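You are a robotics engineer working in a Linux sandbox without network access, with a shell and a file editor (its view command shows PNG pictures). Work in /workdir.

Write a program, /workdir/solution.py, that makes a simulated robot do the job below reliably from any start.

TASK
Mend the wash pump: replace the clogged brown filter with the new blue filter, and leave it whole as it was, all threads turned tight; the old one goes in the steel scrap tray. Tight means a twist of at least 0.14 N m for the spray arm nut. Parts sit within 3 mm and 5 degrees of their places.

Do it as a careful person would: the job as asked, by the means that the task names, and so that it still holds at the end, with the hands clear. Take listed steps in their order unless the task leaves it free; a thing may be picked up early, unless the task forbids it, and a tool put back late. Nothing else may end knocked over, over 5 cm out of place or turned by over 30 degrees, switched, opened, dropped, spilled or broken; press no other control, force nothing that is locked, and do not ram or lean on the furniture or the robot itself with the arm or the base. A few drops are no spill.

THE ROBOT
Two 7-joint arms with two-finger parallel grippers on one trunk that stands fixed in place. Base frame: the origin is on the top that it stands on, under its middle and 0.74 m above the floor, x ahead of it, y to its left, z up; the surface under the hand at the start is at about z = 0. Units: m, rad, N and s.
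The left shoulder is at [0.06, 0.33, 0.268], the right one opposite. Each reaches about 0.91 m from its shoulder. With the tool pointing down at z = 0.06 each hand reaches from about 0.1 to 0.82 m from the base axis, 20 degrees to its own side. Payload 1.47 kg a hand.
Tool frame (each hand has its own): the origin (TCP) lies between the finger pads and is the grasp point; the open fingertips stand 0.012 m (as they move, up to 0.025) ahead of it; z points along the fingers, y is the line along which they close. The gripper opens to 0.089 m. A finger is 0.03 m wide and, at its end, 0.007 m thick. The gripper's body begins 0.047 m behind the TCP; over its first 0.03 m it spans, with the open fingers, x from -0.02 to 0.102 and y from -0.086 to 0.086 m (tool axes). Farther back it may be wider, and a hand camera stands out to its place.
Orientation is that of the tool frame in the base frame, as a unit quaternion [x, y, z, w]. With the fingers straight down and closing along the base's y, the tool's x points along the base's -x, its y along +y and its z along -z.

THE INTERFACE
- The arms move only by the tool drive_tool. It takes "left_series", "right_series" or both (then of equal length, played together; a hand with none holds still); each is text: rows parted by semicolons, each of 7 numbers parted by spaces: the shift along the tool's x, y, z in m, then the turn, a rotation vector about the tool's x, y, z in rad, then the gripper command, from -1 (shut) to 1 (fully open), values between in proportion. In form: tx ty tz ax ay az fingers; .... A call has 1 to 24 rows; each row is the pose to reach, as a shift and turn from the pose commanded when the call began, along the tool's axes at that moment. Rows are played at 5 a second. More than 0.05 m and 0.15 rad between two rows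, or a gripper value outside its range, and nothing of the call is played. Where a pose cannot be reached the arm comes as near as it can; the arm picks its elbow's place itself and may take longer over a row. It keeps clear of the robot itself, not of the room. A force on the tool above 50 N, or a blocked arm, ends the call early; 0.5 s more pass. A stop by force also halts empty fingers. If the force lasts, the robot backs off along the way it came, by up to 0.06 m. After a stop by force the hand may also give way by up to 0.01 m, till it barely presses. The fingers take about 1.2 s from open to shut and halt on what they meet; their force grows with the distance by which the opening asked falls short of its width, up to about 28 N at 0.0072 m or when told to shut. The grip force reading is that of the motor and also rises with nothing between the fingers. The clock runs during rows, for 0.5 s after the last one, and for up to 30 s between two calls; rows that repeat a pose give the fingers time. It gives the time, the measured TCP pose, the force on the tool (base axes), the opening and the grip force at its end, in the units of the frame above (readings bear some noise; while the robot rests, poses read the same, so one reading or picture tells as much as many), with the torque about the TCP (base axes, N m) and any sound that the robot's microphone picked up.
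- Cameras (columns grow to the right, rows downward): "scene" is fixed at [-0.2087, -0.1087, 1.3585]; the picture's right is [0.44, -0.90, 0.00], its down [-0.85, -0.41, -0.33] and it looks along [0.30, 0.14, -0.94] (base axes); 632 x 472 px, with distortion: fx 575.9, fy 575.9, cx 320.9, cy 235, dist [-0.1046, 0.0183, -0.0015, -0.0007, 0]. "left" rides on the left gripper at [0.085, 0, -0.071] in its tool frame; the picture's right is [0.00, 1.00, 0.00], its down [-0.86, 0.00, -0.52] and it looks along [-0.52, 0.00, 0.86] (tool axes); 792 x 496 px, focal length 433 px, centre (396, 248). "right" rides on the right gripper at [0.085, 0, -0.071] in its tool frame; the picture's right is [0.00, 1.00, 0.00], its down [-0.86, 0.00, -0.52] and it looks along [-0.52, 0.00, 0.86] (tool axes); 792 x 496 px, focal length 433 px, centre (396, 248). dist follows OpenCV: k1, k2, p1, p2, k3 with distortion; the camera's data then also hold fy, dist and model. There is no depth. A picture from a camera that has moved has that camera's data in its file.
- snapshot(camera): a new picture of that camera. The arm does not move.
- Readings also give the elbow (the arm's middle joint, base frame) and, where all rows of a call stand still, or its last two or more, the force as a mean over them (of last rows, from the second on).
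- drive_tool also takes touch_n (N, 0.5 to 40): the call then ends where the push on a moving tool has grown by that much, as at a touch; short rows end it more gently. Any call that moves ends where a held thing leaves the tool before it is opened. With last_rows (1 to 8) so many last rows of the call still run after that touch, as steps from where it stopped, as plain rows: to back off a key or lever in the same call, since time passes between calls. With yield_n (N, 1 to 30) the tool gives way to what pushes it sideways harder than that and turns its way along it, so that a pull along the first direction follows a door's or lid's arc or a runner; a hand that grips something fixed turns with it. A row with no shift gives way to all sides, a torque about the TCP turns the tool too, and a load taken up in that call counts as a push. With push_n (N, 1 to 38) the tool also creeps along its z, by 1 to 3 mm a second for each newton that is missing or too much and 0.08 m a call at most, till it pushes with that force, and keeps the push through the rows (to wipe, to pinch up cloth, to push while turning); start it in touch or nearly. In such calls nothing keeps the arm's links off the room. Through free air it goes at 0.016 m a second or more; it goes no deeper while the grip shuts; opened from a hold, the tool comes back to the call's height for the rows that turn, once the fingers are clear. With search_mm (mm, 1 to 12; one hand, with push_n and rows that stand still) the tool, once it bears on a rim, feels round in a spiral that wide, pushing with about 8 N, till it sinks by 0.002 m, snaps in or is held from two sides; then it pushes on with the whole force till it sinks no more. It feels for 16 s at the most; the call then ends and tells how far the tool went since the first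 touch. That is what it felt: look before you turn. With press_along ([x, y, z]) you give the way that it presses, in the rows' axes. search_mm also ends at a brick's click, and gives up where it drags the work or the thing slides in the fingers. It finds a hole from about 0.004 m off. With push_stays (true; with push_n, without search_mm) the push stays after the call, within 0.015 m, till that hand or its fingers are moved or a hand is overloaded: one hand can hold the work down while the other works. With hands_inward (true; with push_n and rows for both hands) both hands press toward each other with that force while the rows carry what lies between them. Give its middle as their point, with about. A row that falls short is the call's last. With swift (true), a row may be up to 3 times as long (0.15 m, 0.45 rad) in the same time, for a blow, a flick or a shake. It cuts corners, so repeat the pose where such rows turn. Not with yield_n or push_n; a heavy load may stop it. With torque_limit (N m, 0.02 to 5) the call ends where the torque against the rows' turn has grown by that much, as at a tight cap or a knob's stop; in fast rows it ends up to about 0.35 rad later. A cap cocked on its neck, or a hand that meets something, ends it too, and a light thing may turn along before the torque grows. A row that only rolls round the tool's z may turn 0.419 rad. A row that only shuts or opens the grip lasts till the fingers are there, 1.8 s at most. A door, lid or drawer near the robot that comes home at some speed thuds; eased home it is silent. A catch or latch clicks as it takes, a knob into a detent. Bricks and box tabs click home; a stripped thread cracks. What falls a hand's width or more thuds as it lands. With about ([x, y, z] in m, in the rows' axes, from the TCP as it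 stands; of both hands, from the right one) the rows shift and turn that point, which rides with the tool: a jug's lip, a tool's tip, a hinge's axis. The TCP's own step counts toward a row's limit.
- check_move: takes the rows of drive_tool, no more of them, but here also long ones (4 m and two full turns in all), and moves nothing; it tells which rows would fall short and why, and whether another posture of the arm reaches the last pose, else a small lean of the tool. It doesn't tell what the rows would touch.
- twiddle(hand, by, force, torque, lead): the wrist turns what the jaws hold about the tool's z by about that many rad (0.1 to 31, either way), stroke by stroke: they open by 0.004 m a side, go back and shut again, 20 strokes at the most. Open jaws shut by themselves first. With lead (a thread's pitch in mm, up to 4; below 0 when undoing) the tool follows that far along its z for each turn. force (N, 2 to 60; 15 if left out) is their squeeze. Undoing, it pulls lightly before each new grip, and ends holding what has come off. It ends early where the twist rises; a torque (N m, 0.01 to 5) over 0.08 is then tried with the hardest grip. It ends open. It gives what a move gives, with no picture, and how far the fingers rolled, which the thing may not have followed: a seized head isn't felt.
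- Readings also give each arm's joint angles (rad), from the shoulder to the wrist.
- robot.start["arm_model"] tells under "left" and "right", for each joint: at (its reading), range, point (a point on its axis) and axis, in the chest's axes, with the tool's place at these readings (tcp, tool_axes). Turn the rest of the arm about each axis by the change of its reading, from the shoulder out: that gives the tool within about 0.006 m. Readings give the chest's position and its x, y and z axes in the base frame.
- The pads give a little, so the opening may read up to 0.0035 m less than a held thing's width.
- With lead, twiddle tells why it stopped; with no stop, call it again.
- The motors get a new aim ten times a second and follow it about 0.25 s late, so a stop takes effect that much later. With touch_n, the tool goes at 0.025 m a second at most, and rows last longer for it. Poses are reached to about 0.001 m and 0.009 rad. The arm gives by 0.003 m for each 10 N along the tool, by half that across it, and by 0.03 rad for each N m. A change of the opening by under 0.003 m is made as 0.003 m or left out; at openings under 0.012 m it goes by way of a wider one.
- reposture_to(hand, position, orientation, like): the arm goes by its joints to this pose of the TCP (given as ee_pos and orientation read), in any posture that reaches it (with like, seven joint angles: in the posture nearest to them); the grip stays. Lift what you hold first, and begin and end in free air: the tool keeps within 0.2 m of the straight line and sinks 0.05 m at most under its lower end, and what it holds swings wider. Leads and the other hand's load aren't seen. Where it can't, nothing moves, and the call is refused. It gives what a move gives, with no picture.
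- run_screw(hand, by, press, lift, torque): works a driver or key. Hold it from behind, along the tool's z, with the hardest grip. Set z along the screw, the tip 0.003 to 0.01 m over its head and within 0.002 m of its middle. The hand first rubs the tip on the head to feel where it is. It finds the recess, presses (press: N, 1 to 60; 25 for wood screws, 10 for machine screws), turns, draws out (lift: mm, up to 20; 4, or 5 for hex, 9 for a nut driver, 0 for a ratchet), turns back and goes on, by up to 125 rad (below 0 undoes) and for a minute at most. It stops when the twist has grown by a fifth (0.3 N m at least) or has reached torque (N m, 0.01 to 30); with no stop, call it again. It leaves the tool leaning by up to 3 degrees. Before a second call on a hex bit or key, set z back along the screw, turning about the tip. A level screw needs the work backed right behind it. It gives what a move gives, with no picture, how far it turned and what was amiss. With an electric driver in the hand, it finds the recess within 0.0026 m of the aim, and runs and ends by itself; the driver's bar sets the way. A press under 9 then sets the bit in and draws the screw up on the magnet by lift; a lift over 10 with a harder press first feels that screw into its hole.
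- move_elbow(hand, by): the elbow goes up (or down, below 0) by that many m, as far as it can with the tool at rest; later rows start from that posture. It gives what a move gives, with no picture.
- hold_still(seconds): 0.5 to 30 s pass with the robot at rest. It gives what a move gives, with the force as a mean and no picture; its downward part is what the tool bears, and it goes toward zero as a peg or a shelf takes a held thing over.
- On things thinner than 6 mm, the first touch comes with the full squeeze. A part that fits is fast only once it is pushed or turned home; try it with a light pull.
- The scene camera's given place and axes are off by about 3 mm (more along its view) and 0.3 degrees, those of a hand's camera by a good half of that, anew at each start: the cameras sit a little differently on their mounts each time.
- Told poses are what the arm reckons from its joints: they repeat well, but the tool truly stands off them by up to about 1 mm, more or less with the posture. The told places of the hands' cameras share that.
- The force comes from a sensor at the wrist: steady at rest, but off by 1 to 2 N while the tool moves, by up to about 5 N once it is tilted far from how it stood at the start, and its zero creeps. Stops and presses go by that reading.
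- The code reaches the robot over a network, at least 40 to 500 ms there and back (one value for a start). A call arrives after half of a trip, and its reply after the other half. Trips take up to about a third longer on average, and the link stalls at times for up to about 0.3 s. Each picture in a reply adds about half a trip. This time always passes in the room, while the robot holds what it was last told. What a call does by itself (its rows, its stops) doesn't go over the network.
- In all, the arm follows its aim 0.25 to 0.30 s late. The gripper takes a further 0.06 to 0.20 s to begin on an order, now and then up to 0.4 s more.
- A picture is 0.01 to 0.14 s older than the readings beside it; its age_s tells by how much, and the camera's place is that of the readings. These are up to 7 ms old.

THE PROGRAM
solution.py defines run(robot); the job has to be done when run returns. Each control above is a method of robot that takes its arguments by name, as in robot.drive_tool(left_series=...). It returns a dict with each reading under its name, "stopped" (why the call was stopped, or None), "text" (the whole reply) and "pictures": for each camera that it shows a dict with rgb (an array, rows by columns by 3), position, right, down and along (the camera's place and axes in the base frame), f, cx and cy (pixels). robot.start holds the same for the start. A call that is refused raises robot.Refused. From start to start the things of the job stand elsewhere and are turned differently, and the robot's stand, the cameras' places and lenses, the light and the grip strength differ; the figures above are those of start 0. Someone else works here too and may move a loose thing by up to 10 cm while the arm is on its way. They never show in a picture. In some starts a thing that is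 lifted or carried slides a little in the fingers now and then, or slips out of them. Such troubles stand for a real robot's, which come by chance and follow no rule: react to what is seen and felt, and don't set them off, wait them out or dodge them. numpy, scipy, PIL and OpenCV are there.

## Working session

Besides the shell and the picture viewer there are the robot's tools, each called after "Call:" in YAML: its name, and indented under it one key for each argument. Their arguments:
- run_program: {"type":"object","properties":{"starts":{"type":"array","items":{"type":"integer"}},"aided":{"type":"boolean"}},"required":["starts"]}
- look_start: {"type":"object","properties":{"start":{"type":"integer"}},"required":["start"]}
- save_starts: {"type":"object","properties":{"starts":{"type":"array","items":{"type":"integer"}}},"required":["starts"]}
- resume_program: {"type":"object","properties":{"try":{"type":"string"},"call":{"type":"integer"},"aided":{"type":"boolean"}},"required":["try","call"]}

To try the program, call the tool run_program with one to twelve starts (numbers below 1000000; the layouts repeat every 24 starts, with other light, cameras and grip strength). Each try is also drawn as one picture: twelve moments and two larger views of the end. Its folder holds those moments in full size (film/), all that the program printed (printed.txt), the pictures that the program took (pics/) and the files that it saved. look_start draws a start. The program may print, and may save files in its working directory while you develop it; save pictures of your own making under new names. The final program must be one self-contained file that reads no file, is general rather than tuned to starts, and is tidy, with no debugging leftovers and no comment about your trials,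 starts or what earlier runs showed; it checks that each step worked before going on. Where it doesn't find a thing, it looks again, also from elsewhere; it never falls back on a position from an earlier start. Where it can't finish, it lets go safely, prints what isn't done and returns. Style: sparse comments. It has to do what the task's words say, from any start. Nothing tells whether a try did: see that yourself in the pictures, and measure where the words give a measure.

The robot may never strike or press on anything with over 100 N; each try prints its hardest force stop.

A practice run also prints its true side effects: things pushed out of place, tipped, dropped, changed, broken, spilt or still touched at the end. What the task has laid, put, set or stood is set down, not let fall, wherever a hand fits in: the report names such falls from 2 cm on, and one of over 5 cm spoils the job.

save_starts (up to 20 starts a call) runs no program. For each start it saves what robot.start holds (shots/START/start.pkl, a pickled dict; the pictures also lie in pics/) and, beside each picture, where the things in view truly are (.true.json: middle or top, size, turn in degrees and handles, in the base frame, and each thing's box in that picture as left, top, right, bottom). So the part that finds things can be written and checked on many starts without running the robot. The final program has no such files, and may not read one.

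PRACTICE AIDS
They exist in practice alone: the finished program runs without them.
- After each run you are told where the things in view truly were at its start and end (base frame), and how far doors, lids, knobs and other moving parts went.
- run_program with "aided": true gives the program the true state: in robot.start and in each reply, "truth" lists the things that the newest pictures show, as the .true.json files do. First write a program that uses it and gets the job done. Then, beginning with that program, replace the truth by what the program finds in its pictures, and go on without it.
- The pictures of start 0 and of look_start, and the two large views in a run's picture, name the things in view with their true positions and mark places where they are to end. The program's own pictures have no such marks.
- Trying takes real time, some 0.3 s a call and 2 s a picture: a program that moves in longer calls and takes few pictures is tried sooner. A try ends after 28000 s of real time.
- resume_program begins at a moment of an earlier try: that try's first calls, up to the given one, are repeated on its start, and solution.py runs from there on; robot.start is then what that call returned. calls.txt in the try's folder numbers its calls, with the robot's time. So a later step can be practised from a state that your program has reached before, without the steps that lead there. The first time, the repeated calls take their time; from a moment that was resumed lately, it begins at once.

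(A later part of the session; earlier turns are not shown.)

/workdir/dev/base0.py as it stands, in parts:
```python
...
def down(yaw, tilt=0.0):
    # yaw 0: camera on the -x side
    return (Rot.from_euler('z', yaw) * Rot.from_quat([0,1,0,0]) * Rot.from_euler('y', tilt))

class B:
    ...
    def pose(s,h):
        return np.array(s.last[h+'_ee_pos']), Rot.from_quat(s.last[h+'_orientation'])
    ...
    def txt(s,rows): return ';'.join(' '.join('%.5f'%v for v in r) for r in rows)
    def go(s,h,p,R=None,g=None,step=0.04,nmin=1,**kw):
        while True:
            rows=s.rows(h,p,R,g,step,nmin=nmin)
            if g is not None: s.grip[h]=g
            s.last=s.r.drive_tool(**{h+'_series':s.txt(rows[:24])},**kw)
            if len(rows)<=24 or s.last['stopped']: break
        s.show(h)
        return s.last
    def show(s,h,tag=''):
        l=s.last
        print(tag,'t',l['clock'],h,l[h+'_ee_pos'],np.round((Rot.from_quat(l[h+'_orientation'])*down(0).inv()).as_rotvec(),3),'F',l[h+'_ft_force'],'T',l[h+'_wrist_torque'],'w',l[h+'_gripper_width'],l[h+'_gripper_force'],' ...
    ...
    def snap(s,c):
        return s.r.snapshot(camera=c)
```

```bash
cd /workdir/dev && cat >> base0.py <<'EOF'
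    def grip_to(s,h,g,n=1):
        s.grip[h]=g
        s.last=s.r.drive_tool(**{h+'_series':s.txt([[0]*6+[g]]*n)}); s.show(h,'grip')
    def truth(s,c='scene'):
        r=s.snap(c)
        print('   TRUTH',[(t['name'],t.get('centre'),t['yaw'],t.get('tilt'),{k:v for k,v in t.items() if k not in('name','centre','yaw','tilt','size','box','foot_top_z','top')}) for t in r['truth'] if t['name'] in ('spray arm nut','white spray arm','blue filter','clogged brown filter')])
    def extra(s):
        print('   ',[l for l in s.last['text'].split('\n') if not l.startswith(('left_','right_','chest','clock'))])
def W(w): return w/0.0887*2-1
EOF
cat > e2.py <<'EOF'
def run(robot):
    b=B(robot); pi=np.pi
    p,R=b.pose('right'); b.go('right',p+[0,0,0.08])
    b.go('right',[0.35,-0.4,0.33],down(-1.0))
    p,R=b.pose('left'); b.go('left',[0.3,0.42,0.35],down(-1.5))
    b.go('left',[0.28,0.2,0.33],down(-3.0))
    b.go('left',[0.17,0.15,0.22],down(-1.5*pi))
    b.truth('left')
    b.go('left',[0.17,0.15,0.16],down(-1.5*pi))
    b.truth('left')
    b.go('left',[0.17,0.15,0.115],down(-1.5*pi),g=W(0.06))
    b.go('left',[0.17,0.15,0.115],down(-1.5*pi))
    b.truth('left')
    b.grip_to('left',-1)
    b.truth('left')
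    for k in range(4):
        b.last=robot.twiddle(hand='left',by=-6.28,force=25,lead=-2.0); b.show('left'); b.extra()
        b.truth('left')
    b.truth('scene')
EOF
cat base0.py e2.py > ../solution.py
```

```text
(no output)
```

Call:
run_program:
  starts: [0]
  aided: true

```text
start 0: the program ran to its end; ended at 161 s after 22 calls; force stops 0; side effects: none; picture: runs/004_start0/film.png
truly, at the start (base frame, m): blue filter middle [0.314, 0.475, 0.015], turned 3.0 degrees; white spray arm middle [0.17, 0.15, 0.087], turned -90.0 degrees; spray arm nut middle [0.17, 0.15, 0.11], turned -90.0 degrees; clogged brown filter middle [0.17, 0.15, 0.061], turned -90.0 degrees; pump scrap top [0.2, -0.16, 0.004], turned -90.0 degrees; leaflet middle [0.488, 0.163, 0.133], turned -91.0 degrees; wash pump middle [0.17, 0.141, 0.057], turned -90.0 degrees; steel scrap tray middle [0.2, -0.16, 0.011], turned -90.0 degrees
truly, at the end (base frame, m): blue filter middle [0.314, 0.475, 0.015], turned 3.0 degrees; white spray arm middle [0.17, 0.149, 0.087], turned -74.0 degrees; spray arm nut middle [0.17, 0.15, 0.113], turned -88.0 degrees; clogged brown filter middle [0.17, 0.15, 0.061], turned -90.0 degrees; pump scrap top [0.2, -0.16, 0.004], turned -90.0 degrees; wash pump middle [0.17, 0.141, 0.057], turned -90.0 degrees; leaflet middle [0.488, 0.163, 0.133], turned -91.0 degrees; steel scrap tray middle [0.2, -0.16, 0.011], turned -90.0 degrees
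, {})]
grip t 20.5 left [0.1706, 0.15, 0.1149] [0.002 0.007 1.568] F [-0.1, 0.0, 0.3] T [0.02, -0.02, -0.01] w 0.0419 27.0 q [0.925, -0.864, 0.113, 3.054, 0.113, 0.951, -0.641] stop None []
   TRUTH [('blue filter', [0.314, 0.475, 0.015], 3.0, 0, {}), ('white spray arm', [0.171, 0.15, 0.087], -90.0, 0, {}), ('spray arm nut', [0.17, 0.15, 0.11], -90.0, 0, {}), ('clogged brown filter', [0.17, 0.15, 0.061], -90.0, 0, {})]
 t 46.3 left [0.1706, 0.1501, 0.1173] [-0.009 -0.002 -1.574] F [-0.3, -0.4, 0.2] T [0.06, -0.04, -0.01] w 0.0628 0.1 q [0.36, -1.084, 0.756, 3.005, 0.721, 1.187, 2.025] stop None []
    ['fingers rolled: -6.283', 'strokes: 3']
   TRUTH [('blue filter', [0.314, 0.475, 0.015], 3.0, 0, {}), ('white spray arm', [0.171, 0.15, 0.087], -90.0, 0, {}), ('spray arm nut', [0.17, 0.15, 0.11], -90.0, 0, {}), ('clogged brown filter', [0.17, 0.15, 0.061], -90.0, 0, {})]
 t 82.3 left [0.1704, 0.1506, 0.1201] [-0.007 -0.007 -1.578] F [-0.1, -0.5, 0.0] T [0.08, -0.02, -0.01] w 0.0619 0.0 q [0.372, -1.093, 0.738, 3.007, 0.705, 1.192, 2.03] stop None []
    ['fingers rolled: -6.283', 'strokes: 3']
   TRUTH [('blue filter', [0.314, 0.475, 0.015], 3.0, 0, {}), ('white spray arm', [0.17, 0.151, 0.087], -90.0, 0, {}), ('spray arm nut', [0.17, 0.15, 0.11], -90.0, 0, {}), ('clogged brown filter', [0.17, 0.15, 0.061], -90.0, 0, {})]
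 t 125.3 left [0.1699, 0.1507, 0.1238] [ 0.002 -0.013 -1.582] F [-0.1, -0.5, 0.0] T [0.08, -0.01, 0.0] w 0.0569 0.1 q [0.391, -1.105, 0.723, 3.005, 0.684, 1.197, 2.047] stop None []
    ['fingers rolled: -6.283', 'strokes: 4']
   TRUTH [('blue filter', [0.314, 0.475, 0.015], 3.0, 0, {}), ('white spray arm', [0.17, 0.149, 0.087], -74.0, 0, {}), ('spray arm nut', [0.17, 0.15, 0.112], -89.0, 0, {}), ('clogged brown filter', [0.17, 0.15, 0.061], -90.0, 0, {})]
 t 160.7 left [0.1698, 0.1502, 0.126] [ 0.009 -0.004 -1.576] F [-0.3, -0.4, 0.0] T [0.06, -0.04, -0.01] w 0.0569 0.1 q [0.384, -1.096, 0.724, 2.991, 0.674, 1.204, 2.058] stop None []
    ['fingers rolled: -6.283', 'strokes: 3']
   TRUTH [('blue filter', [0.314, 0.475, 0.015], 3.0, 0, {}), ('white spray arm', [0.17, 0.149, 0.087], -74.0, 0, {}), ('spray arm nut', [0.17, 0.15, 0.113], -88.0, 0, {}), ('clogged brown filter', [0.17, 0.15, 0.061], -90.0, 0, {})]
   TRUTH [('blue filter', [0.314, 0.475, 0.015], 3.0, 0, {}), ('white spray arm', [0.17, 0.149, 0.087], -74.0, 0, {}), ('spray arm nut', [0.17, 0.15, 0.113], -88.0, 0, {}), ('clogged brown filter', [0.17, 0.15, 0.061], -90.0, 0, {})]
```

```bash
cd /workdir/runs/004_start0; head -c 2600 printed.txt | cut -c1-260; ls pics | grep png; python3 -c "
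import cv2,glob,numpy as np
f=[a for a in sorted(glob.glob('pics/*left.png'))][1:5]
im=[cv2.imread(a) for a in f]
cv2.imwrite('/workdir/pics/a.png',np.vstack([np.hstack(im[:2]),np.hstack(im[2:])]))"
```

```text
 t 1.3 right [0.4581, 0.0641, 0.3518] [0. 0. 0.] F [0.3, 0.2, -0.3] T [-0.03, 0.06, 0.0] w 0.0887 0.0 q [0.705, 0.312, 0.098, 1.288, -0.03, 1.543, -2.342] stop None []
 t 5.2 right [0.3506, -0.399, 0.3303] [ 0.002  0.004 -1.002] F [0.4, 0.4, 0.0] T [-0.06, 0.06, 0.0] w 0.0887 0.0 q [0.248, -0.661, -0.339, 2.288, -0.202, 1.491, -2.145] stop None []
 t 8.2 left [0.3, 0.4199, 0.3504] [-0.002 -0.007 -1.503] F [-0.1, -0.1, 0.2] T [0.03, -0.02, -0.01] w 0.0887 0.1 q [-0.351, -0.75, -0.007, 2.318, 0.0, 1.576, 1.281] stop None []
 t 11.3 left [0.2807, 0.1994, 0.3287] [-3.000e-03  1.200e-02 -3.002e+00] F [-0.1, 0.0, 0.1] T [-0.01, -0.02, -0.02] w 0.0887 0.0 q [0.243, -0.782, 0.19, 2.382, 0.127, 1.538, 0.515] stop None []
 t 14.8 left [0.1704, 0.1496, 0.22] [0.002 0.004 1.574] F [-0.1, 0.0, 0.2] T [0.01, 0.0, 0.0] w 0.0887 0.0 q [0.909, -0.99, 0.086, 2.798, 0.079, 1.333, -0.63] stop None []
   TRUTH [('blue filter', [0.314, 0.475, 0.015], 3.0, 0, {}), ('white spray arm', [0.17, 0.15, 0.087], -90.0, 0, {}), ('spray arm nut', [0.17, 0.15, 0.11], -90.0, 0, {}), ('clogged brown filter', [0.17, 0.15, 0.061], -90.0, 0, {})]
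 t 16.1 left [0.17, 0.1506, 0.1605] [-0.002 -0.004  1.576] F [0.1, -0.1, 0.1] T [0.02, 0.01, 0.0] w 0.0887 0.0 q [0.916, -0.962, 0.11, 2.957, 0.094, 1.145, -0.625] stop None []
   TRUTH [('blue filter', [0.314, 0.475, 0.015], 3.0, 0, {}), ('white spray arm', [0.17, 0.15, 0.087], -90.0, 0, {}), ('spray arm nut', [0.17, 0.15, 0.11], -90.0, 0, {}), ('clogged brown filter', [0.17, 0.15, 0.061], -90.0, 0, {})]
 t 17.4 left [0.1696, 0.1496, 0.1146] [-0.002 -0.004  1.568] F [-0.1, -0.1, 0.1] T [0.02, -0.02, 0.0] w 0.0599 0.0 q [0.929, -0.866, 0.126, 3.054, 0.113, 0.951, -0.63] stop None []
 t 18.3 left [0.1707, 0.15, 0.1148] [0.002 0.007 1.568] F [-0.1, -0.1, 0.0] T [0.02, -0.02, 0.0] w 0.0599 0.1 q [0.925, -0.864, 0.113, 3.054, 0.113, 0.951, -0.641] stop None []
   TRUTH [('blue filter', [0.314, 0.475, 0.015], 3.0, 0, {}), ('white spray arm', [0.17, 0.15, 0.087], -90.0, 0, {}), ('spray arm nut', [0.17, 0.15, 0.11], -90.0, 0, {}), ('clogged brown filter', [0.17, 0.15, 0.061], -90.0, 0, {})]
grip t 20.5 left [0.1706, 0.15, 0.1149] [0.002 0.007 1.568] F [-0.1, 0.0, 0.3] T [0.02, -0.02, -0.01] w 0.0419 27.0 q [0.925, -0.864, 0.113, 3.054, 0.113, 0.951, -0.641] stop None []
   TRUTH [('blue filter', [0.314, 0.475, 0.015], 3.0, 0, {}), ('white spray arm', [0.171, 0.15, 0.087], -90.0, 0, {}), ('spray arm nut', [0.17, 0.15, 0.11], -90.0, 0, {}), ('clogged brown filter', [0.17, 0.15, 0.061], -90.0, 0, {})]
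 t 46.3 left [0.1706, 0.1501, 0.1173] [-0.009 -0.002 -1.574
000_left.png
000_right.png
000_scene.png
008_left.png
010_left.png
014_left.png
016_left.png
019_left.png
022_left.png
025_left.png
028_left.png
029_scene.png
```

View /workdir/pics/a.png

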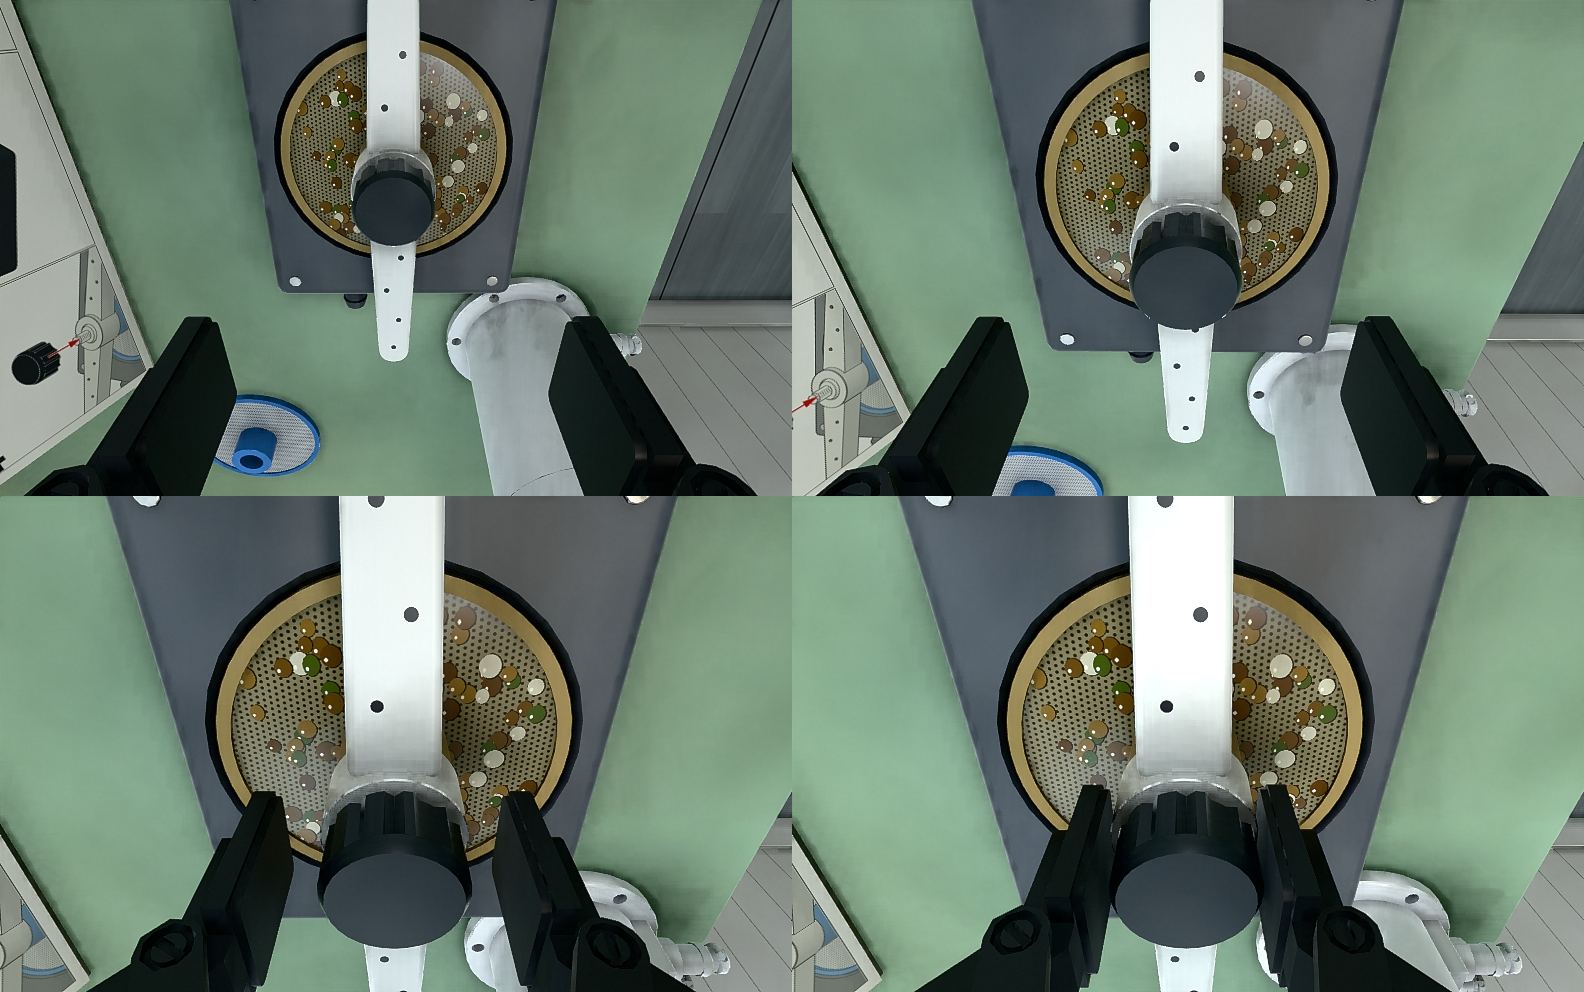

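```bash
cd /workdir/dev && cat > e3.py <<'EOF'
def run(robot):
    b=B(robot); pi=np.pi
    p,R=b.pose('right'); b.go('right',p+[0,0,0.08])
    b.go('right',[0.35,-0.4,0.33],down(-1.0))
    p,R=b.pose('left'); b.go('left',[0.3,0.42,0.35],down(-1.5))
    b.go('left',[0.28,0.2,0.33],down(-3.0))
    b.go('left',[0.17,0.15,0.22],down(-1.5*pi))
    b.go('left',[0.17,0.15,0.1245],down(-1.5*pi),g=W(0.06))
    b.grip_to('left',-1)
    b.truth('left')
    for k in range(8):
        b.last=robot.twiddle(hand='left',by=-6.28,force=25,lead=-1.5); b.show('left'); b.extra()
        b.truth('left')
        if b.last['left_gripper_width']<0.04: break
    p,R=b.pose('left')
    b.grip['left']=-1
    b.go('left',p+[0,0,0.03])
    b.truth('left')
    b.truth('scene')
EOF
cat base0.py e3.py > ../solution.py
```

```text
(no output)
```

Call:
run_program:
  starts: [0]
  aided: true

```text
start 0: the program ran to its end; ended at 230 s after 23 calls; force stops 0; side effects: pump nut is still touched; picture: runs/005_start0/film.png
truly, at the start (base frame, m): blue filter middle [0.314, 0.475, 0.015], turned 3.0 degrees; white spray arm middle [0.17, 0.15, 0.087], turned -90.0 degrees; spray arm nut middle [0.17, 0.15, 0.11], turned -90.0 degrees; clogged brown filter middle [0.17, 0.15, 0.061], turned -90.0 degrees; pump scrap top [0.2, -0.16, 0.004], turned -90.0 degrees; leaflet middle [0.488, 0.163, 0.133], turned -91.0 degrees; wash pump middle [0.17, 0.141, 0.057], turned -90.0 degrees; steel scrap tray middle [0.2, -0.16, 0.011], turned -90.0 degrees
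truly, at the end (base frame, m): blue filter middle [0.314, 0.475, 0.015], turned 3.0 degrees; white spray arm middle [0.17, 0.15, 0.087], turned -90.0 degrees; spray arm nut middle [0.17, 0.151, 0.155], turned -87.0 degrees; clogged brown filter middle [0.17, 0.15, 0.061], turned -90.0 degrees; pump scrap top [0.2, -0.16, 0.004], turned -90.0 degrees; wash pump middle [0.17, 0.141, 0.057], turned -90.0 degrees; leaflet middle [0.488, 0.163, 0.133], turned -91.0 degrees; steel scrap tray middle [0.2, -0.16, 0.011], turned -90.0 degrees
, -0.01, -0.01] w 0.0569 0.0 q [0.36, -1.119, 0.717, 2.986, 0.684, 1.234, 2.018] stop None []
    ['fingers rolled: -6.283', 'strokes: 3']
   TRUTH [('blue filter', [0.314, 0.475, 0.015], 3.0, 0, {}), ('white spray arm', [0.17, 0.15, 0.087], -90.0, 0, {}), ('spray arm nut', [0.17, 0.15, 0.115], -90.0, 0, {}), ('clogged brown filter', [0.17, 0.15, 0.061], -90.0, 0, {})]
 t 158.3 left [0.1698, 0.1497, 0.1319] [ 0.002 -0.02  -1.588] F [-0.2, -0.5, 0.1] T [0.08, -0.03, -0.01] w 0.0572 0.1 q [0.368, -1.143, 0.723, 2.99, 0.688, 1.241, 2.025] stop None []
    ['fingers rolled: -6.283', 'strokes: 3']
   TRUTH [('blue filter', [0.314, 0.475, 0.015], 3.0, 0, {}), ('white spray arm', [0.17, 0.15, 0.087], -90.0, 0, {}), ('spray arm nut', [0.17, 0.15, 0.117], -89.0, 0, {}), ('clogged brown filter', [0.17, 0.15, 0.061], -90.0, 0, {})]
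 t 195.4 left [0.1697, 0.1499, 0.1339] [ 0.002 -0.018 -1.582] F [-0.2, -0.2, 0.1] T [0.03, -0.02, -0.02] w 0.0569 0.1 q [0.326, -1.169, 0.749, 2.979, 0.714, 1.276, 2.0] stop None []
    ['fingers rolled: -6.283', 'strokes: 3']
   TRUTH [('blue filter', [0.314, 0.475, 0.015], 3.0, 0, {}), ('white spray arm', [0.17, 0.15, 0.087], -90.0, 0, {}), ('spray arm nut', [0.17, 0.15, 0.118], -88.0, 0, {}), ('clogged brown filter', [0.17, 0.15, 0.061], -90.0, 0, {})]
 t 228.9 left [0.1692, 0.1505, 0.1403] [ 0.016 -0.031 -1.585] F [0.0, -0.4, -0.1] T [0.05, 0.0, 0.0] w 0.038 28.1 q [0.365, -1.185, 0.714, 2.981, 0.675, 1.276, 2.03] stop it has come off its thread and is still held []
    ['fingers rolled: -6.283', 'strokes: 3', 'stopped: it has come off its thread and is still held']
   TRUTH [('blue filter', [0.314, 0.475, 0.015], 3.0, 0, {}), ('white spray arm', [0.17, 0.15, 0.087], -90.0, 0, {}), ('spray arm nut', [0.17, 0.15, 0.125], -87.0, 1, {}), ('clogged brown filter', [0.17, 0.15, 0.061], -90.0, 0, {})]
 t 230.0 left [0.1698, 0.1512, 0.1705] [ 0.016 -0.031 -1.585] F [-0.1, -0.8, -0.1] T [0.12, -0.01, -0.01] w 0.038 28.1 q [0.333, -1.213, 0.637, 2.913, 0.597, 1.368, 2.028] stop None []
   TRUTH [('blue filter', [0.314, 0.475, 0.015], 3.0, 0, {}), ('white spray arm', [0.17, 0.15, 0.087], -90.0, 0, {}), ('spray arm nut', [0.17, 0.151, 0.155], -87.0, 1, {}), ('clogged brown filter', [0.17, 0.15, 0.061], -90.0, 0, {})]
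   TRUTH [('blue filter', [0.314, 0.475, 0.015], 3.0, 0, {}), ('white spray arm', [0.17, 0.15, 0.087], -90.0, 0, {}), ('spray arm nut', [0.17, 0.151, 0.155], -87.0, 1, {}), ('clogged brown filter', [0.17, 0.15, 0.061], -90.0, 0, {})]
```

```bash
cd /workdir/runs/005_start0; cat calls.txt | tail -8; grep -o "spray arm nut', [^)]*" printed.txt; ls pics | grep png | tail -3; python3 -c "
import cv2,glob,numpy as np
f=[a for a in sorted(glob.glob('pics/*left.png'))][-2:]
im=[cv2.imread(a) for a in f]
cv2.imwrite('/workdir/pics/a.png',np.hstack(im[:2]))"
```

```text
16 158.4 s snapshot
17 195.4 s twiddle
18 195.5 s snapshot
19 228.9 s twiddle
20 229.0 s snapshot
21 230.0 s drive_tool
22 230.1 s snapshot
23 230.3 s snapshot
spray arm nut', [0.17, 0.15, 0.11], -90.0, 0, {}
spray arm nut', [0.17, 0.15, 0.112], -90.0, 0, {}
spray arm nut', [0.17, 0.15, 0.113], -90.0, 0, {}
spray arm nut', [0.17, 0.15, 0.115], -90.0, 0, {}
spray arm nut', [0.17, 0.15, 0.117], -89.0, 0, {}
spray arm nut', [0.17, 0.15, 0.118], -88.0, 0, {}
spray arm nut', [0.17, 0.15, 0.125], -87.0, 1, {}
spray arm nut', [0.17, 0.151, 0.155], -87.0, 1, {}
spray arm nut', [0.17, 0.151, 0.155], -87.0, 1, {}
028_left.png
030_left.png
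031_scene.png
```

View /workdir/pics/a.png

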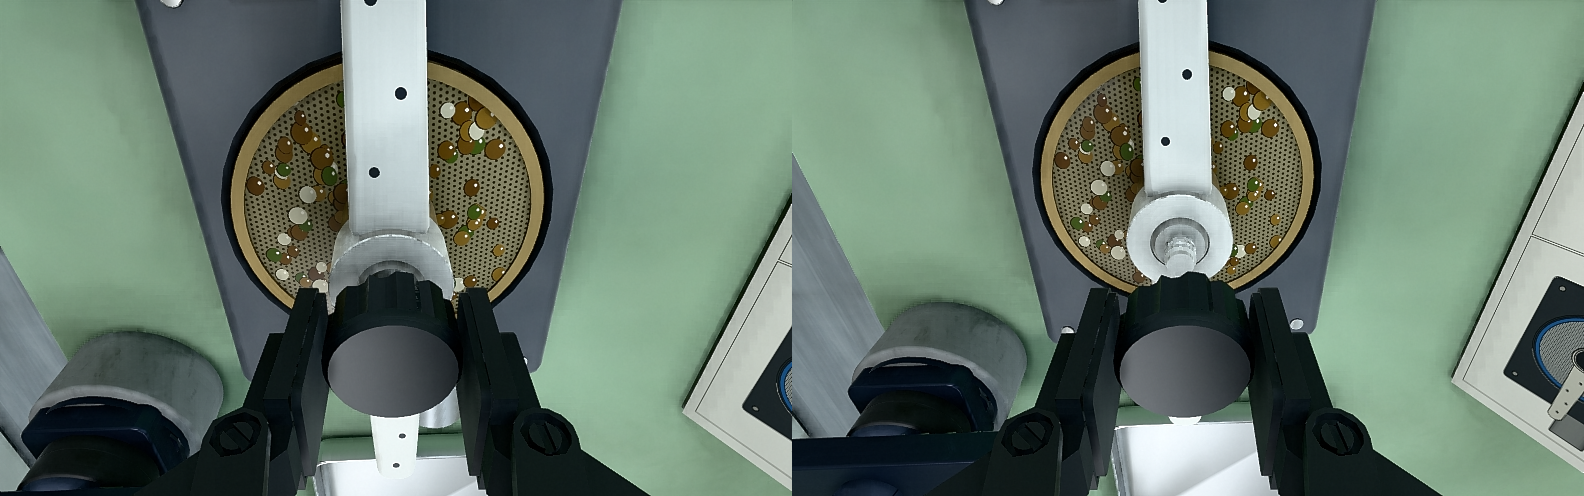

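```bash
cd /workdir/dev && cat > e4.py <<'EOF'
def run(robot):
    b=B(robot); pi=np.pi
    print(robot.start.keys())
    b.grip['left']=-1
    b.go('left',[0.25,0.15,0.17],down(-pi))
    b.go('left',[0.28,0.05,0.17],down(-1.5*pi))
    b.go('left',[0.30,-0.02,0.15],down(-1.5*pi))
    b.go('left',[0.30,-0.02,0.04],down(-1.5*pi))
    b.go('left',[0.30,-0.02,0.015],down(-1.5*pi),touch_n=3,step=0.003)
    b.extra()
    b.truth('left')
    b.grip_to('left',W(0.06))
    b.go('left',[0.30,-0.02,0.08],down(-1.5*pi))
    b.truth('left')
    b.go('left',[0.30,-0.02,0.16],down(-1.5*pi),g=1)
    b.truth('left')
    b.go('left',[0.17,0.15,0.16],down(-1.5*pi))
    b.truth('left')
    b.go('left',[0.17,0.15,0.102],down(-1.5*pi),g=W(0.065))
    b.truth('left')
    b.grip_to('left',-1)
    b.go('left',[0.17,0.15,0.155],down(-1.5*pi),step=0.01)
    b.truth('left')
    b.go('left',[0.29,0.25,0.155],down(-1.5*pi))
    b.go('left',[0.29,0.25,0.04],down(-1.5*pi))
    b.go('left',[0.29,0.25,0.015],down(-1.5*pi),touch_n=3,step=0.003)
    b.truth('left')
    b.grip_to('left',W(0.06))
    b.go('left',[0.29,0.25,0.10],down(-1.5*pi))
    b.truth('left')
    b.go('left',[0.27,0.25,0.16],down(-1.5*pi))
    b.go('left',[0.17,0.15,0.16],down(-1.5*pi))
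    b.truth('left')
    b.go('left',[0.17,0.15,0.078],down(-1.5*pi),g=W(0.06))
    b.truth('left')
    b.grip_to('left',-1)
    b.go('left',[0.17,0.15,0.16],down(-1.5*pi),step=0.01)
    b.truth('left')
    b.go('left',[0.2,-0.16,0.16],down(-1.5*pi))
    b.truth('left')
    b.go('left',[0.2,-0.16,0.05],down(-1.5*pi))
    b.go('left',[0.2,-0.16,0.025],down(-1.5*pi),touch_n=3,step=0.003)
    b.truth('left')
    b.grip_to('left',W(0.06))
    b.go('left',[0.2,-0.16,0.16],down(-1.5*pi),g=1)
    b.truth('left')
    b.go('left',[0.17,0.15,0.16],down(-1.5*pi))
    b.truth('left')
    b.truth('scene')
EOF
cat base0.py e4.py > ../solution.py
```

```text
(no output)
```

Call:
resume_program:
  try: "005_start0"
  call: 21
  aided: true

```text
start 0: the program ran to its end; ended at 281 s after 44 calls; force stops 0; side effects: none; picture: runs/006_start0/film.png
truly, at the start (base frame, m): blue filter middle [0.314, 0.475, 0.015], turned 3.0 degrees; white spray arm middle [0.17, 0.15, 0.087], turned -90.0 degrees; spray arm nut middle [0.17, 0.15, 0.11], turned -90.0 degrees; clogged brown filter middle [0.17, 0.15, 0.061], turned -90.0 degrees; pump scrap top [0.2, -0.16, 0.004], turned -90.0 degrees; leaflet middle [0.488, 0.163, 0.133], turned -91.0 degrees; wash pump middle [0.17, 0.141, 0.057], turned -90.0 degrees; steel scrap tray middle [0.2, -0.16, 0.011], turned -90.0 degrees
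truly, at the end (base frame, m): blue filter middle [0.314, 0.475, 0.015], turned 3.0 degrees; white spray arm middle [0.292, 0.249, 0.011], turned -90.0 degrees; spray arm nut middle [0.299, -0.02, 0.01], turned 94.0 degrees; clogged brown filter middle [0.2, -0.159, 0.019], turned -88.0 degrees; pump scrap top [0.2, -0.16, 0.004], turned -90.0 degrees; wash pump middle [0.167, 0.143, 0.057], turned -88.0 degrees; leaflet middle [0.488, 0.163, 0.133], turned -91.0 degrees; steel scrap tray middle [0.2, -0.16, 0.011], turned -90.0 degrees
, ('clogged brown filter', [0.172, 0.152, 0.142], -87.0, 1, {})]
 t 271.3 left [0.1997, -0.1606, 0.1597] [-0.    -0.002  1.574] F [-0.1, -0.2, -0.2] T [0.03, -0.01, -0.01] w 0.04 28.1 q [0.836, 0.23, 0.487, 1.991, -0.134, 0.949, -0.178] stop None []
   TRUTH [('blue filter', [0.314, 0.475, 0.015], 3.0, 0, {}), ('white spray arm', [0.292, 0.249, 0.011], -90.0, 0, {}), ('spray arm nut', [0.299, -0.02, 0.01], 94.0, 0, {}), ('clogged brown filter', [0.2, -0.159, 0.141], -87.0, 0, {})]
 t 272.8 left [0.199, -0.1604, 0.0503] [-0.002 -0.002  1.565] F [-0.2, -0.4, -0.3] T [0.06, -0.02, -0.01] w 0.04 27.7 q [0.881, 0.433, 0.428, 2.075, -0.281, 0.688, -0.084] stop None []
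 t 274.7 left [0.2002, -0.1604, 0.037] [0.    0.007 1.569] F [-0.1, -0.2, 0.6] T [0.0, -0.02, 0.0] w 0.04 28.0 q [0.883, 0.463, 0.417, 2.077, -0.293, 0.656, -0.079] stop stopped in row 7 (left hand): the force on the tool changed by as much as was asked; the commanded pose now lies on the row's line, as far along as the tool got []
   TRUTH [('blue filter', [0.314, 0.475, 0.015], 3.0, 0, {}), ('white spray arm', [0.292, 0.249, 0.011], -90.0, 0, {}), ('spray arm nut', [0.299, -0.02, 0.01], 94.0, 0, {}), ('clogged brown filter', [0.2, -0.159, 0.019], -88.0, 0, {})]
grip t 276.2 left [0.2002, -0.1604, 0.0369] [0.    0.007 1.569] F [-0.2, -0.4, 0.2] T [0.06, -0.03, 0.0] w 0.0599 0.0 q [0.883, 0.463, 0.417, 2.077, -0.293, 0.656, -0.079] stop None []
 t 277.6 left [0.1998, -0.1593, 0.1603] [ 0.002 -0.004  1.569] F [-0.1, -0.2, -0.1] T [0.05, -0.02, 0.0] w 0.0887 0.0 q [0.817, 0.23, 0.508, 1.988, -0.14, 0.96, -0.178] stop None []
   TRUTH [('blue filter', [0.314, 0.475, 0.015], 3.0, 0, {}), ('white spray arm', [0.292, 0.249, 0.011], -90.0, 0, {}), ('spray arm nut', [0.299, -0.02, 0.01], 94.0, 0, {}), ('clogged brown filter', [0.2, -0.159, 0.019], -88.0, 0, {})]
 t 280.9 left [0.1702, 0.1489, 0.1605] [ 0.002 -0.     1.574] F [-0.2, -0.3, 0.0] T [0.05, -0.03, -0.01] w 0.0887 0.0 q [0.805, -0.963, 0.222, 2.95, 0.197, 1.154, -0.717] stop None []
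   TRUTH [('blue filter', [0.314, 0.475, 0.015], 3.0, 0, {}), ('white spray arm', [0.292, 0.249, 0.011], -90.0, 0, {}), ('spray arm nut', [0.299, -0.02, 0.01], 94.0, 0, {}), ('clogged brown filter', [0.2, -0.159, 0.019], -88.0, 0, {})]
   TRUTH [('blue filter', [0.314, 0.475, 0.015], 3.0, 0, {}), ('white spray arm', [0.292, 0.249, 0.011], -90.0, 0, {}), ('spray arm nut', [0.299, -0.02, 0.01], 94.0, 0, {}), ('clogged brown filter', [0.2, -0.159, 0.019], -88.0, 0, {})]
```

```bash
cd /workdir/runs/006_start0; sed -e "s/('blue filter', \[0.314, 0.475, 0.015\], 3.0, 0, {}), //; s/the force on the tool changed.*//; s/ q \[[^]]*\]//; s/, {})/)/g; s/white spray //; s/spray arm nut/nut/; s/clogged brown filter/old/" printed.txt | cut -c1-170 | head -48 | tail -47; ls pics | grep png | tr '\n' ' '; python3 -c "
import cv2,glob,numpy as np
f=[a for a in sorted(glob.glob('pics/*left.png'))]
im=[cv2.imread(a) for a in f]
print(len(im))
sel=[im[i] for i in (1,3,5,7,8,9,11,-2,-1)]
cv2.imwrite('/workdir/pics/a.png',cv2.resize(np.vstack([np.hstack(sel[i:i+3]) for i in (0,3,6)]),None,fx=0.8,fy=0.8,interpolation=cv2.INTER_AREA))"
```

```text
dict_keys(['stopped', 'text', 'clock', 'left_ee_pos', 'left_orientation', 'left_ft_force', 'left_wrist_torque', 'left_gripper_width', 'left_gripper_force', 'left_joint an
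 t 233.1 left [0.2497, 0.1487, 0.1708] [ 3.000e-03 -6.000e-03 -3.138e+00] F [-0.3, -0.5, 0.1] T [0.07, -0.05, -0.01] w 0.038 27.5 stop None []
 t 236.3 left [0.2792, 0.0502, 0.1691] [ 0.004 -0.004  1.569] F [-0.3, -0.4, 0.0] T [0.05, -0.05, -0.01] w 0.038 27.6 stop None []
 t 237.4 left [0.3002, -0.0201, 0.1496] [-0.002 -0.002  1.571] F [-0.2, -0.5, 0.1] T [0.07, -0.03, -0.01] w 0.038 28.4 stop None []
 t 238.7 left [0.2995, -0.0203, 0.0408] [-0.002 -0.002  1.571] F [-0.3, -0.6, -0.1] T [0.09, -0.06, -0.01] w 0.038 27.8 stop None []
 t 240.8 left [0.2996, -0.0199, 0.0255] [0.002 0.009 1.571] F [-0.1, -0.3, 0.3] T [0.07, -0.01, -0.01] w 0.038 27.8 stop stopped in row 7 (left hand): 
    ["left joints allow a turn about the tool's z of: [3.142, -4.363]", "stopped in row 7 (left hand): 
   TRUTH [('arm', [0.17, 0.15, 0.087], -90.0, 0), ('nut', [0.299, -0.02, 0.01], 94.0, 1), ('old', [0.17, 0.15, 0.061], -90.0, 0)]
grip t 242.2 left [0.2995, -0.0199, 0.0254] [0.002 0.009 1.571] F [-0.2, -0.4, -0.1] T [0.06, -0.02, -0.01] w 0.0599 0.0 stop None []
 t 243.3 left [0.3003, -0.0203, 0.0799] [0.    0.    1.568] F [-0.3, -0.2, -0.2] T [0.04, -0.04, -0.01] w 0.0599 0.0 stop None []
   TRUTH [('arm', [0.17, 0.15, 0.087], -90.0, 0), ('nut', [0.299, -0.02, 0.01], 94.0, 0), ('old', [0.17, 0.15, 0.061], -90.0, 0)]
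 t 244.8 left [0.3001, -0.0193, 0.1602] [-0.002 -0.002  1.571] F [-0.1, -0.4, 0.1] T [0.06, -0.03, 0.0] w 0.0887 0.1 stop None []
   TRUTH [('arm', [0.17, 0.15, 0.087], -90.0, 0), ('nut', [0.299, -0.02, 0.01], 94.0, 0), ('old', [0.17, 0.15, 0.061], -90.0, 0)]
 t 246.9 left [0.1694, 0.1498, 0.1602] [-0.002  0.     1.568] F [-0.1, -0.4, 0.3] T [0.07, -0.02, 0.0] w 0.0887 0.0 stop None []
   TRUTH [('arm', [0.17, 0.15, 0.087], -90.0, 0), ('nut', [0.299, -0.02, 0.01], 94.0, 0), ('old', [0.17, 0.15, 0.061], -90.0, 0)]
 t 248.3 left [0.1693, 0.1502, 0.1018] [ 0.002 -0.002  1.571] F [-0.1, -0.2, 0.1] T [0.03, -0.02, -0.01] w 0.0648 0.1 stop None []
   TRUTH [('arm', [0.17, 0.15, 0.087], -90.0, 0), ('nut', [0.299, -0.02, 0.01], 94.0, 0), ('old', [0.17, 0.15, 0.061], -90.0, 0)]
grip t 250.7 left [0.1693, 0.1502, 0.1018] [-0.    -0.     1.576] F [-0.2, -0.2, 0.2] T [0.03, -0.03, -0.01] w 0.0419 26.9 stop None []
 t 252.7 left [0.1708, 0.1495, 0.1553] [ 0.004 -0.002  1.568] F [-0.4, -0.2, -0.7] T [0.04, -0.05, -0.01] w 0.0419 27.5 stop None []
   TRUTH [('arm', [0.171, 0.149, 0.14], -91.0, 0), ('nut', [0.299, -0.02, 0.01], 94.0, 0), ('old', [0.17, 0.15, 0.061], -90.0, 0)]
 t 254.4 left [0.2898, 0.2508, 0.1544] [0.004 0.002 1.574] F [-0.2, -0.5, -0.3] T [0.09, -0.03, 0.0] w 0.0419 27.2 stop None []
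 t 255.7 left [0.29, 0.2486, 0.0406] [-0.002  0.002  1.572] F [-0.4, -0.6, -0.5] T [0.1, -0.05, -0.01] w 0.0419 27.2 stop None []
 t 257.6 left [0.2917, 0.2495, 0.0302] [-0.002  0.004  1.572] F [1.5, 0.0, 0.0] T [0.02, 0.02, 0.0] w 0.0419 27.5 stop stopped in row 7 (left hand): 
   TRUTH [('arm', [0.292, 0.249, 0.015], -90.0, 0), ('nut', [0.299, -0.02, 0.01], 94.0, 0), ('old', [0.17, 0.15, 0.061], -90.0, 0)]
grip t 259.1 left [0.2954, 0.2492, 0.0325] [-0.009 -0.     1.574] F [7.9, 1.1, 2.7] T [0.05, 0.24, -0.05] w 0.0589 0.2 stop None []
 t 260.2 left [0.2845, 0.2502, 0.0966] [-0.002 -0.004  1.564] F [-0.3, -0.6, 0.3] T [0.09, -0.03, 0.01] w 0.0599 0.1 stop None []
   TRUTH [('arm', [0.292, 0.249, 0.011], -90.0, 0), ('nut', [0.299, -0.02, 0.01], 94.0, 0), ('old', [0.166, 0.151, 0.061], -88.0, 0)]
 t 261.5 left [0.2712, 0.2497, 0.1605] [ 0.007 -0.002  1.574] F [-0.2, -0.3, 0.1] T [0.04, -0.03, -0.01] w 0.0599 0.1 stop None []
 t 263.0 left [0.1695, 0.1504, 0.1603] [0.004 0.002 1.574] F [-0.2, -0.3, 0.0] T [0.04, -0.02, -0.02] w 0.0599 0.2 stop None []
   TRUTH [('arm', [0.292, 0.249, 0.011], -90.0, 0), ('nut', [0.299, -0.02, 0.01], 94.0, 0), ('old', [0.166, 0.151, 0.061], -88.0, 0)]
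 t 264.6 left [0.1705, 0.1492, 0.0787] [ 0.    -0.002  1.568] F [-0.3, -0.3, 0.4] T [0.04, -0.04, -0.01] w 0.0599 0.1 stop None []
   TRUTH [('arm', [0.292, 0.249, 0.011], -90.0, 0), ('nut', [0.299, -0.02, 0.01], 94.0, 0), ('old', [0.166, 0.151, 0.061], -88.0, 0)]
grip t 266.3 left [0.1679, 0.1497, 0.0791] [0.002 0.007 1.565] F [-9.6, -1.5, 2.3] T [0.09, 0.09, 0.01] w 0.04 28.6 stop None []
 t 268.9 left [0.1721, 0.1502, 0.1595] [-0.007 -0.004  1.574] F [0.1, -0.3, -0.3] T [0.05, 0.02, -0.01] w 0.04 28.1 stop None []
   TRUTH [('arm', [0.292, 0.249, 0.011], -90.0, 0), ('nut', [0.299, -0.02, 0.01], 94.0, 0), ('old', [0.172, 0.152, 0.142], -87.0, 1)]
 t 271.3 left [0.1997, -0.1606, 0.1597] [-0.    -0.002  1.574] F [-0.1, -0.2, -0.2] T [0.03, -0.01, -0.01] w 0.04 28.1 stop None []
   TRUTH [('arm', [0.292, 0.249, 0.011], -90.0, 0), ('nut', [0.299, -0.02, 0.01], 94.0, 0), ('old', [0.2, -0.159, 0.141], -87.0, 0)]
 t 272.8 left [0.199, -0.1604, 0.0503] [-0.002 -0.002  1.565] F [-0.2, -0.4, -0.3] T [0.06, -0.02, -0.01] w 0.04 27.7 stop None []
 t 274.7 left [0.2002, -0.1604, 0.037] [0.    0.007 1.569] F [-0.1, -0.2, 0.6] T [0.0, -0.02, 0.0] w 0.04 28.0 stop stopped in row 7 (left hand): 
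   TRUTH [('arm', [0.292, 0.249, 0.011], -90.0, 0), ('nut', [0.299, -0.02, 0.01], 94.0, 0), ('old', [0.2, -0.159, 0.019], -88.0, 0)]
grip t 276.2 left [0.2002, -0.1604, 0.0369] [0.    0.007 1.569] F [-0.2, -0.4, 0.2] T [0.06, -0.03, 0.0] w 0.0599 0.0 stop None []
 t 277.6 left [0.1998, -0.1593, 0.1603] [ 0.002 -0.004  1.569] F [-0.1, -0.2, -0.1] T [0.05, -0.02, 0.0] w 0.0887 0.0 stop None []
   TRUTH [('arm', [0.292, 0.249, 0.011], -90.0, 0), ('nut', [0.299, -0.02, 0.01], 94.0, 0), ('old', [0.2, -0.159, 0.019], -88.0, 0)]
 t 280.9 left [0.1702, 0.1489, 0.1605] [ 0.002 -0.     1.574] F [-0.2, -0.3, 0.0] T [0.05, -0.03, -0.01] w 0.0887 0.0 stop None []
   TRUTH [('arm', [0.292, 0.249, 0.011], -90.0, 0), ('nut', [0.299, -0.02, 0.01], 94.0, 0), ('old', [0.2, -0.159, 0.019], -88.0, 0)]
   TRUTH [('arm', [0.292, 0.249, 0.011], -90.0, 0), ('nut', [0.299, -0.02, 0.01], 94.0, 0), ('old', [0.2, -0.159, 0.019], -88.0, 0)]
036_left.png 040_left.png 042_left.png 044_left.png 046_left.png 049_left.png 054_left.png 057_left.png 060_left.png 062_left.png 065_left.png 068_left.png 071_left.png 074_left.png 076_left.png 077_scene.png 15
```

View /workdir/pics/a.png

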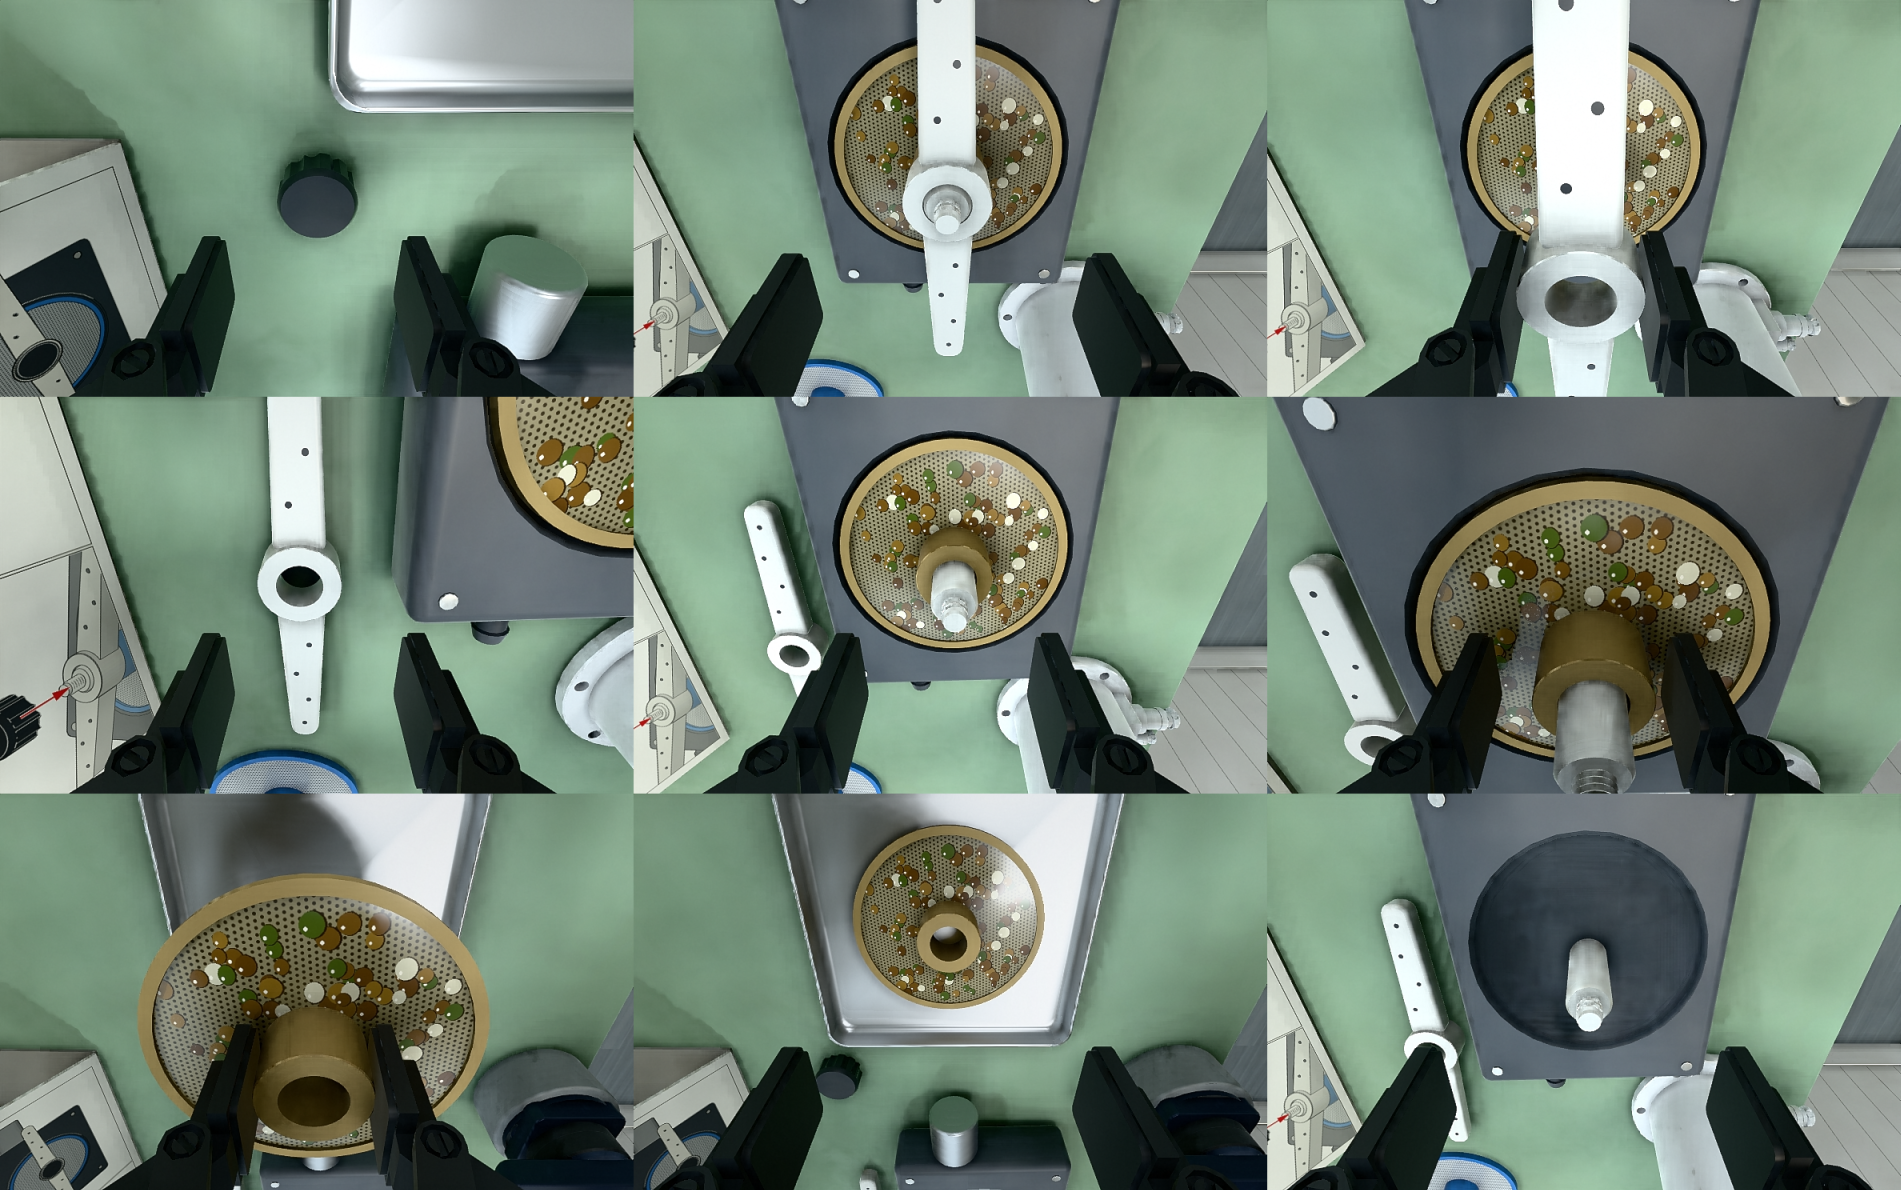

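```bash
cd /workdir/dev && tail -3 ../runs/006_start0/calls.txt; cat > e5.py <<'EOF'
def tr(b,name,c='left'):
    r=b.snap(c)
    for t in r['truth']:
        if t['name']==name: return np.array(t['centre'])
def run(robot):
    b=B(robot); pi=np.pi
    P=np.array([0.1665,0.1515,0])
    b.go('left',[0.28,0.3,0.16],down(-pi))
    b.go('left',[0.314,0.475,0.12],down(-pi))
    b.go('left',[0.314,0.475,0.032],down(-pi),g=W(0.06))
    b.grip_to('left',-1)
    b.go('left',[0.314,0.475,0.16],down(-pi))
    b.truth('left')
    b.go('left',[0.28,0.3,0.16],down(-pi))
    b.go('left',P+[0,0,0.16],down(-1.5*pi))
    b.go('left',P+[0,0,0.15],down(-1.5*pi))
    b.truth('left')
    b.go('left',P+[0,0,0.07],down(-1.5*pi),touch_n=4,step=0.004)
    b.truth('left')
    b.grip_to('left',W(0.06))
    b.go('left',P+[0,0,0.16],down(-1.5*pi))
    b.truth('left')
    b.go('left',[0.292,0.249,0.16],down(-1.5*pi),g=W(0.052))
    b.go('left',[0.292,0.249,0.032],down(-1.5*pi))
    b.grip_to('left',-1)
    b.go('left',[0.292,0.249,0.165],down(-1.5*pi))
    b.go('left',P+[0,0,0.165],down(-1.5*pi))
    b.go('left',P+[0,0,0.15],down(-1.5*pi))
    b.truth('left')
    b.go('left',P+[0,0,0.10],down(-1.5*pi),touch_n=4,step=0.004)
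    b.truth('left')
    b.grip_to('left',W(0.06))
    b.go('left',P+[0,0,0.16],down(-1.5*pi))
    b.truth('left')
    b.go('left',[0.299,-0.02,0.16],down(-1.5*pi))
    b.go('left',[0.299,-0.02,0.0255],down(-1.5*pi))
    b.grip_to('left',-1)
    b.go('left',[0.299,-0.02,0.16],down(-1.5*pi))
    b.go('left',P+[0,0,0.16],down(-1.5*pi))
    b.go('left',P+[0,0,0.145],down(-1.5*pi))
    b.truth('left')
    b.go('left',P+[0,0,0.12],down(-1.5*pi),touch_n=4,step=0.002)
    b.truth('left')
    # own stroke
    for k in range(2):
        rows=[[0,0,0,0,0,0.3*(i+1),-1] for i in range(5)]
        b.last=robot.drive_tool(left_series=b.txt(rows),push_n=4,torque_limit=0.2); b.show('left'); b.extra()
        b.truth('left')
EOF
cat base0.py e5.py > ../solution.py
```

```text
63 280.9 s drive_tool
64 281.0 s snapshot
65 281.2 s snapshot
```

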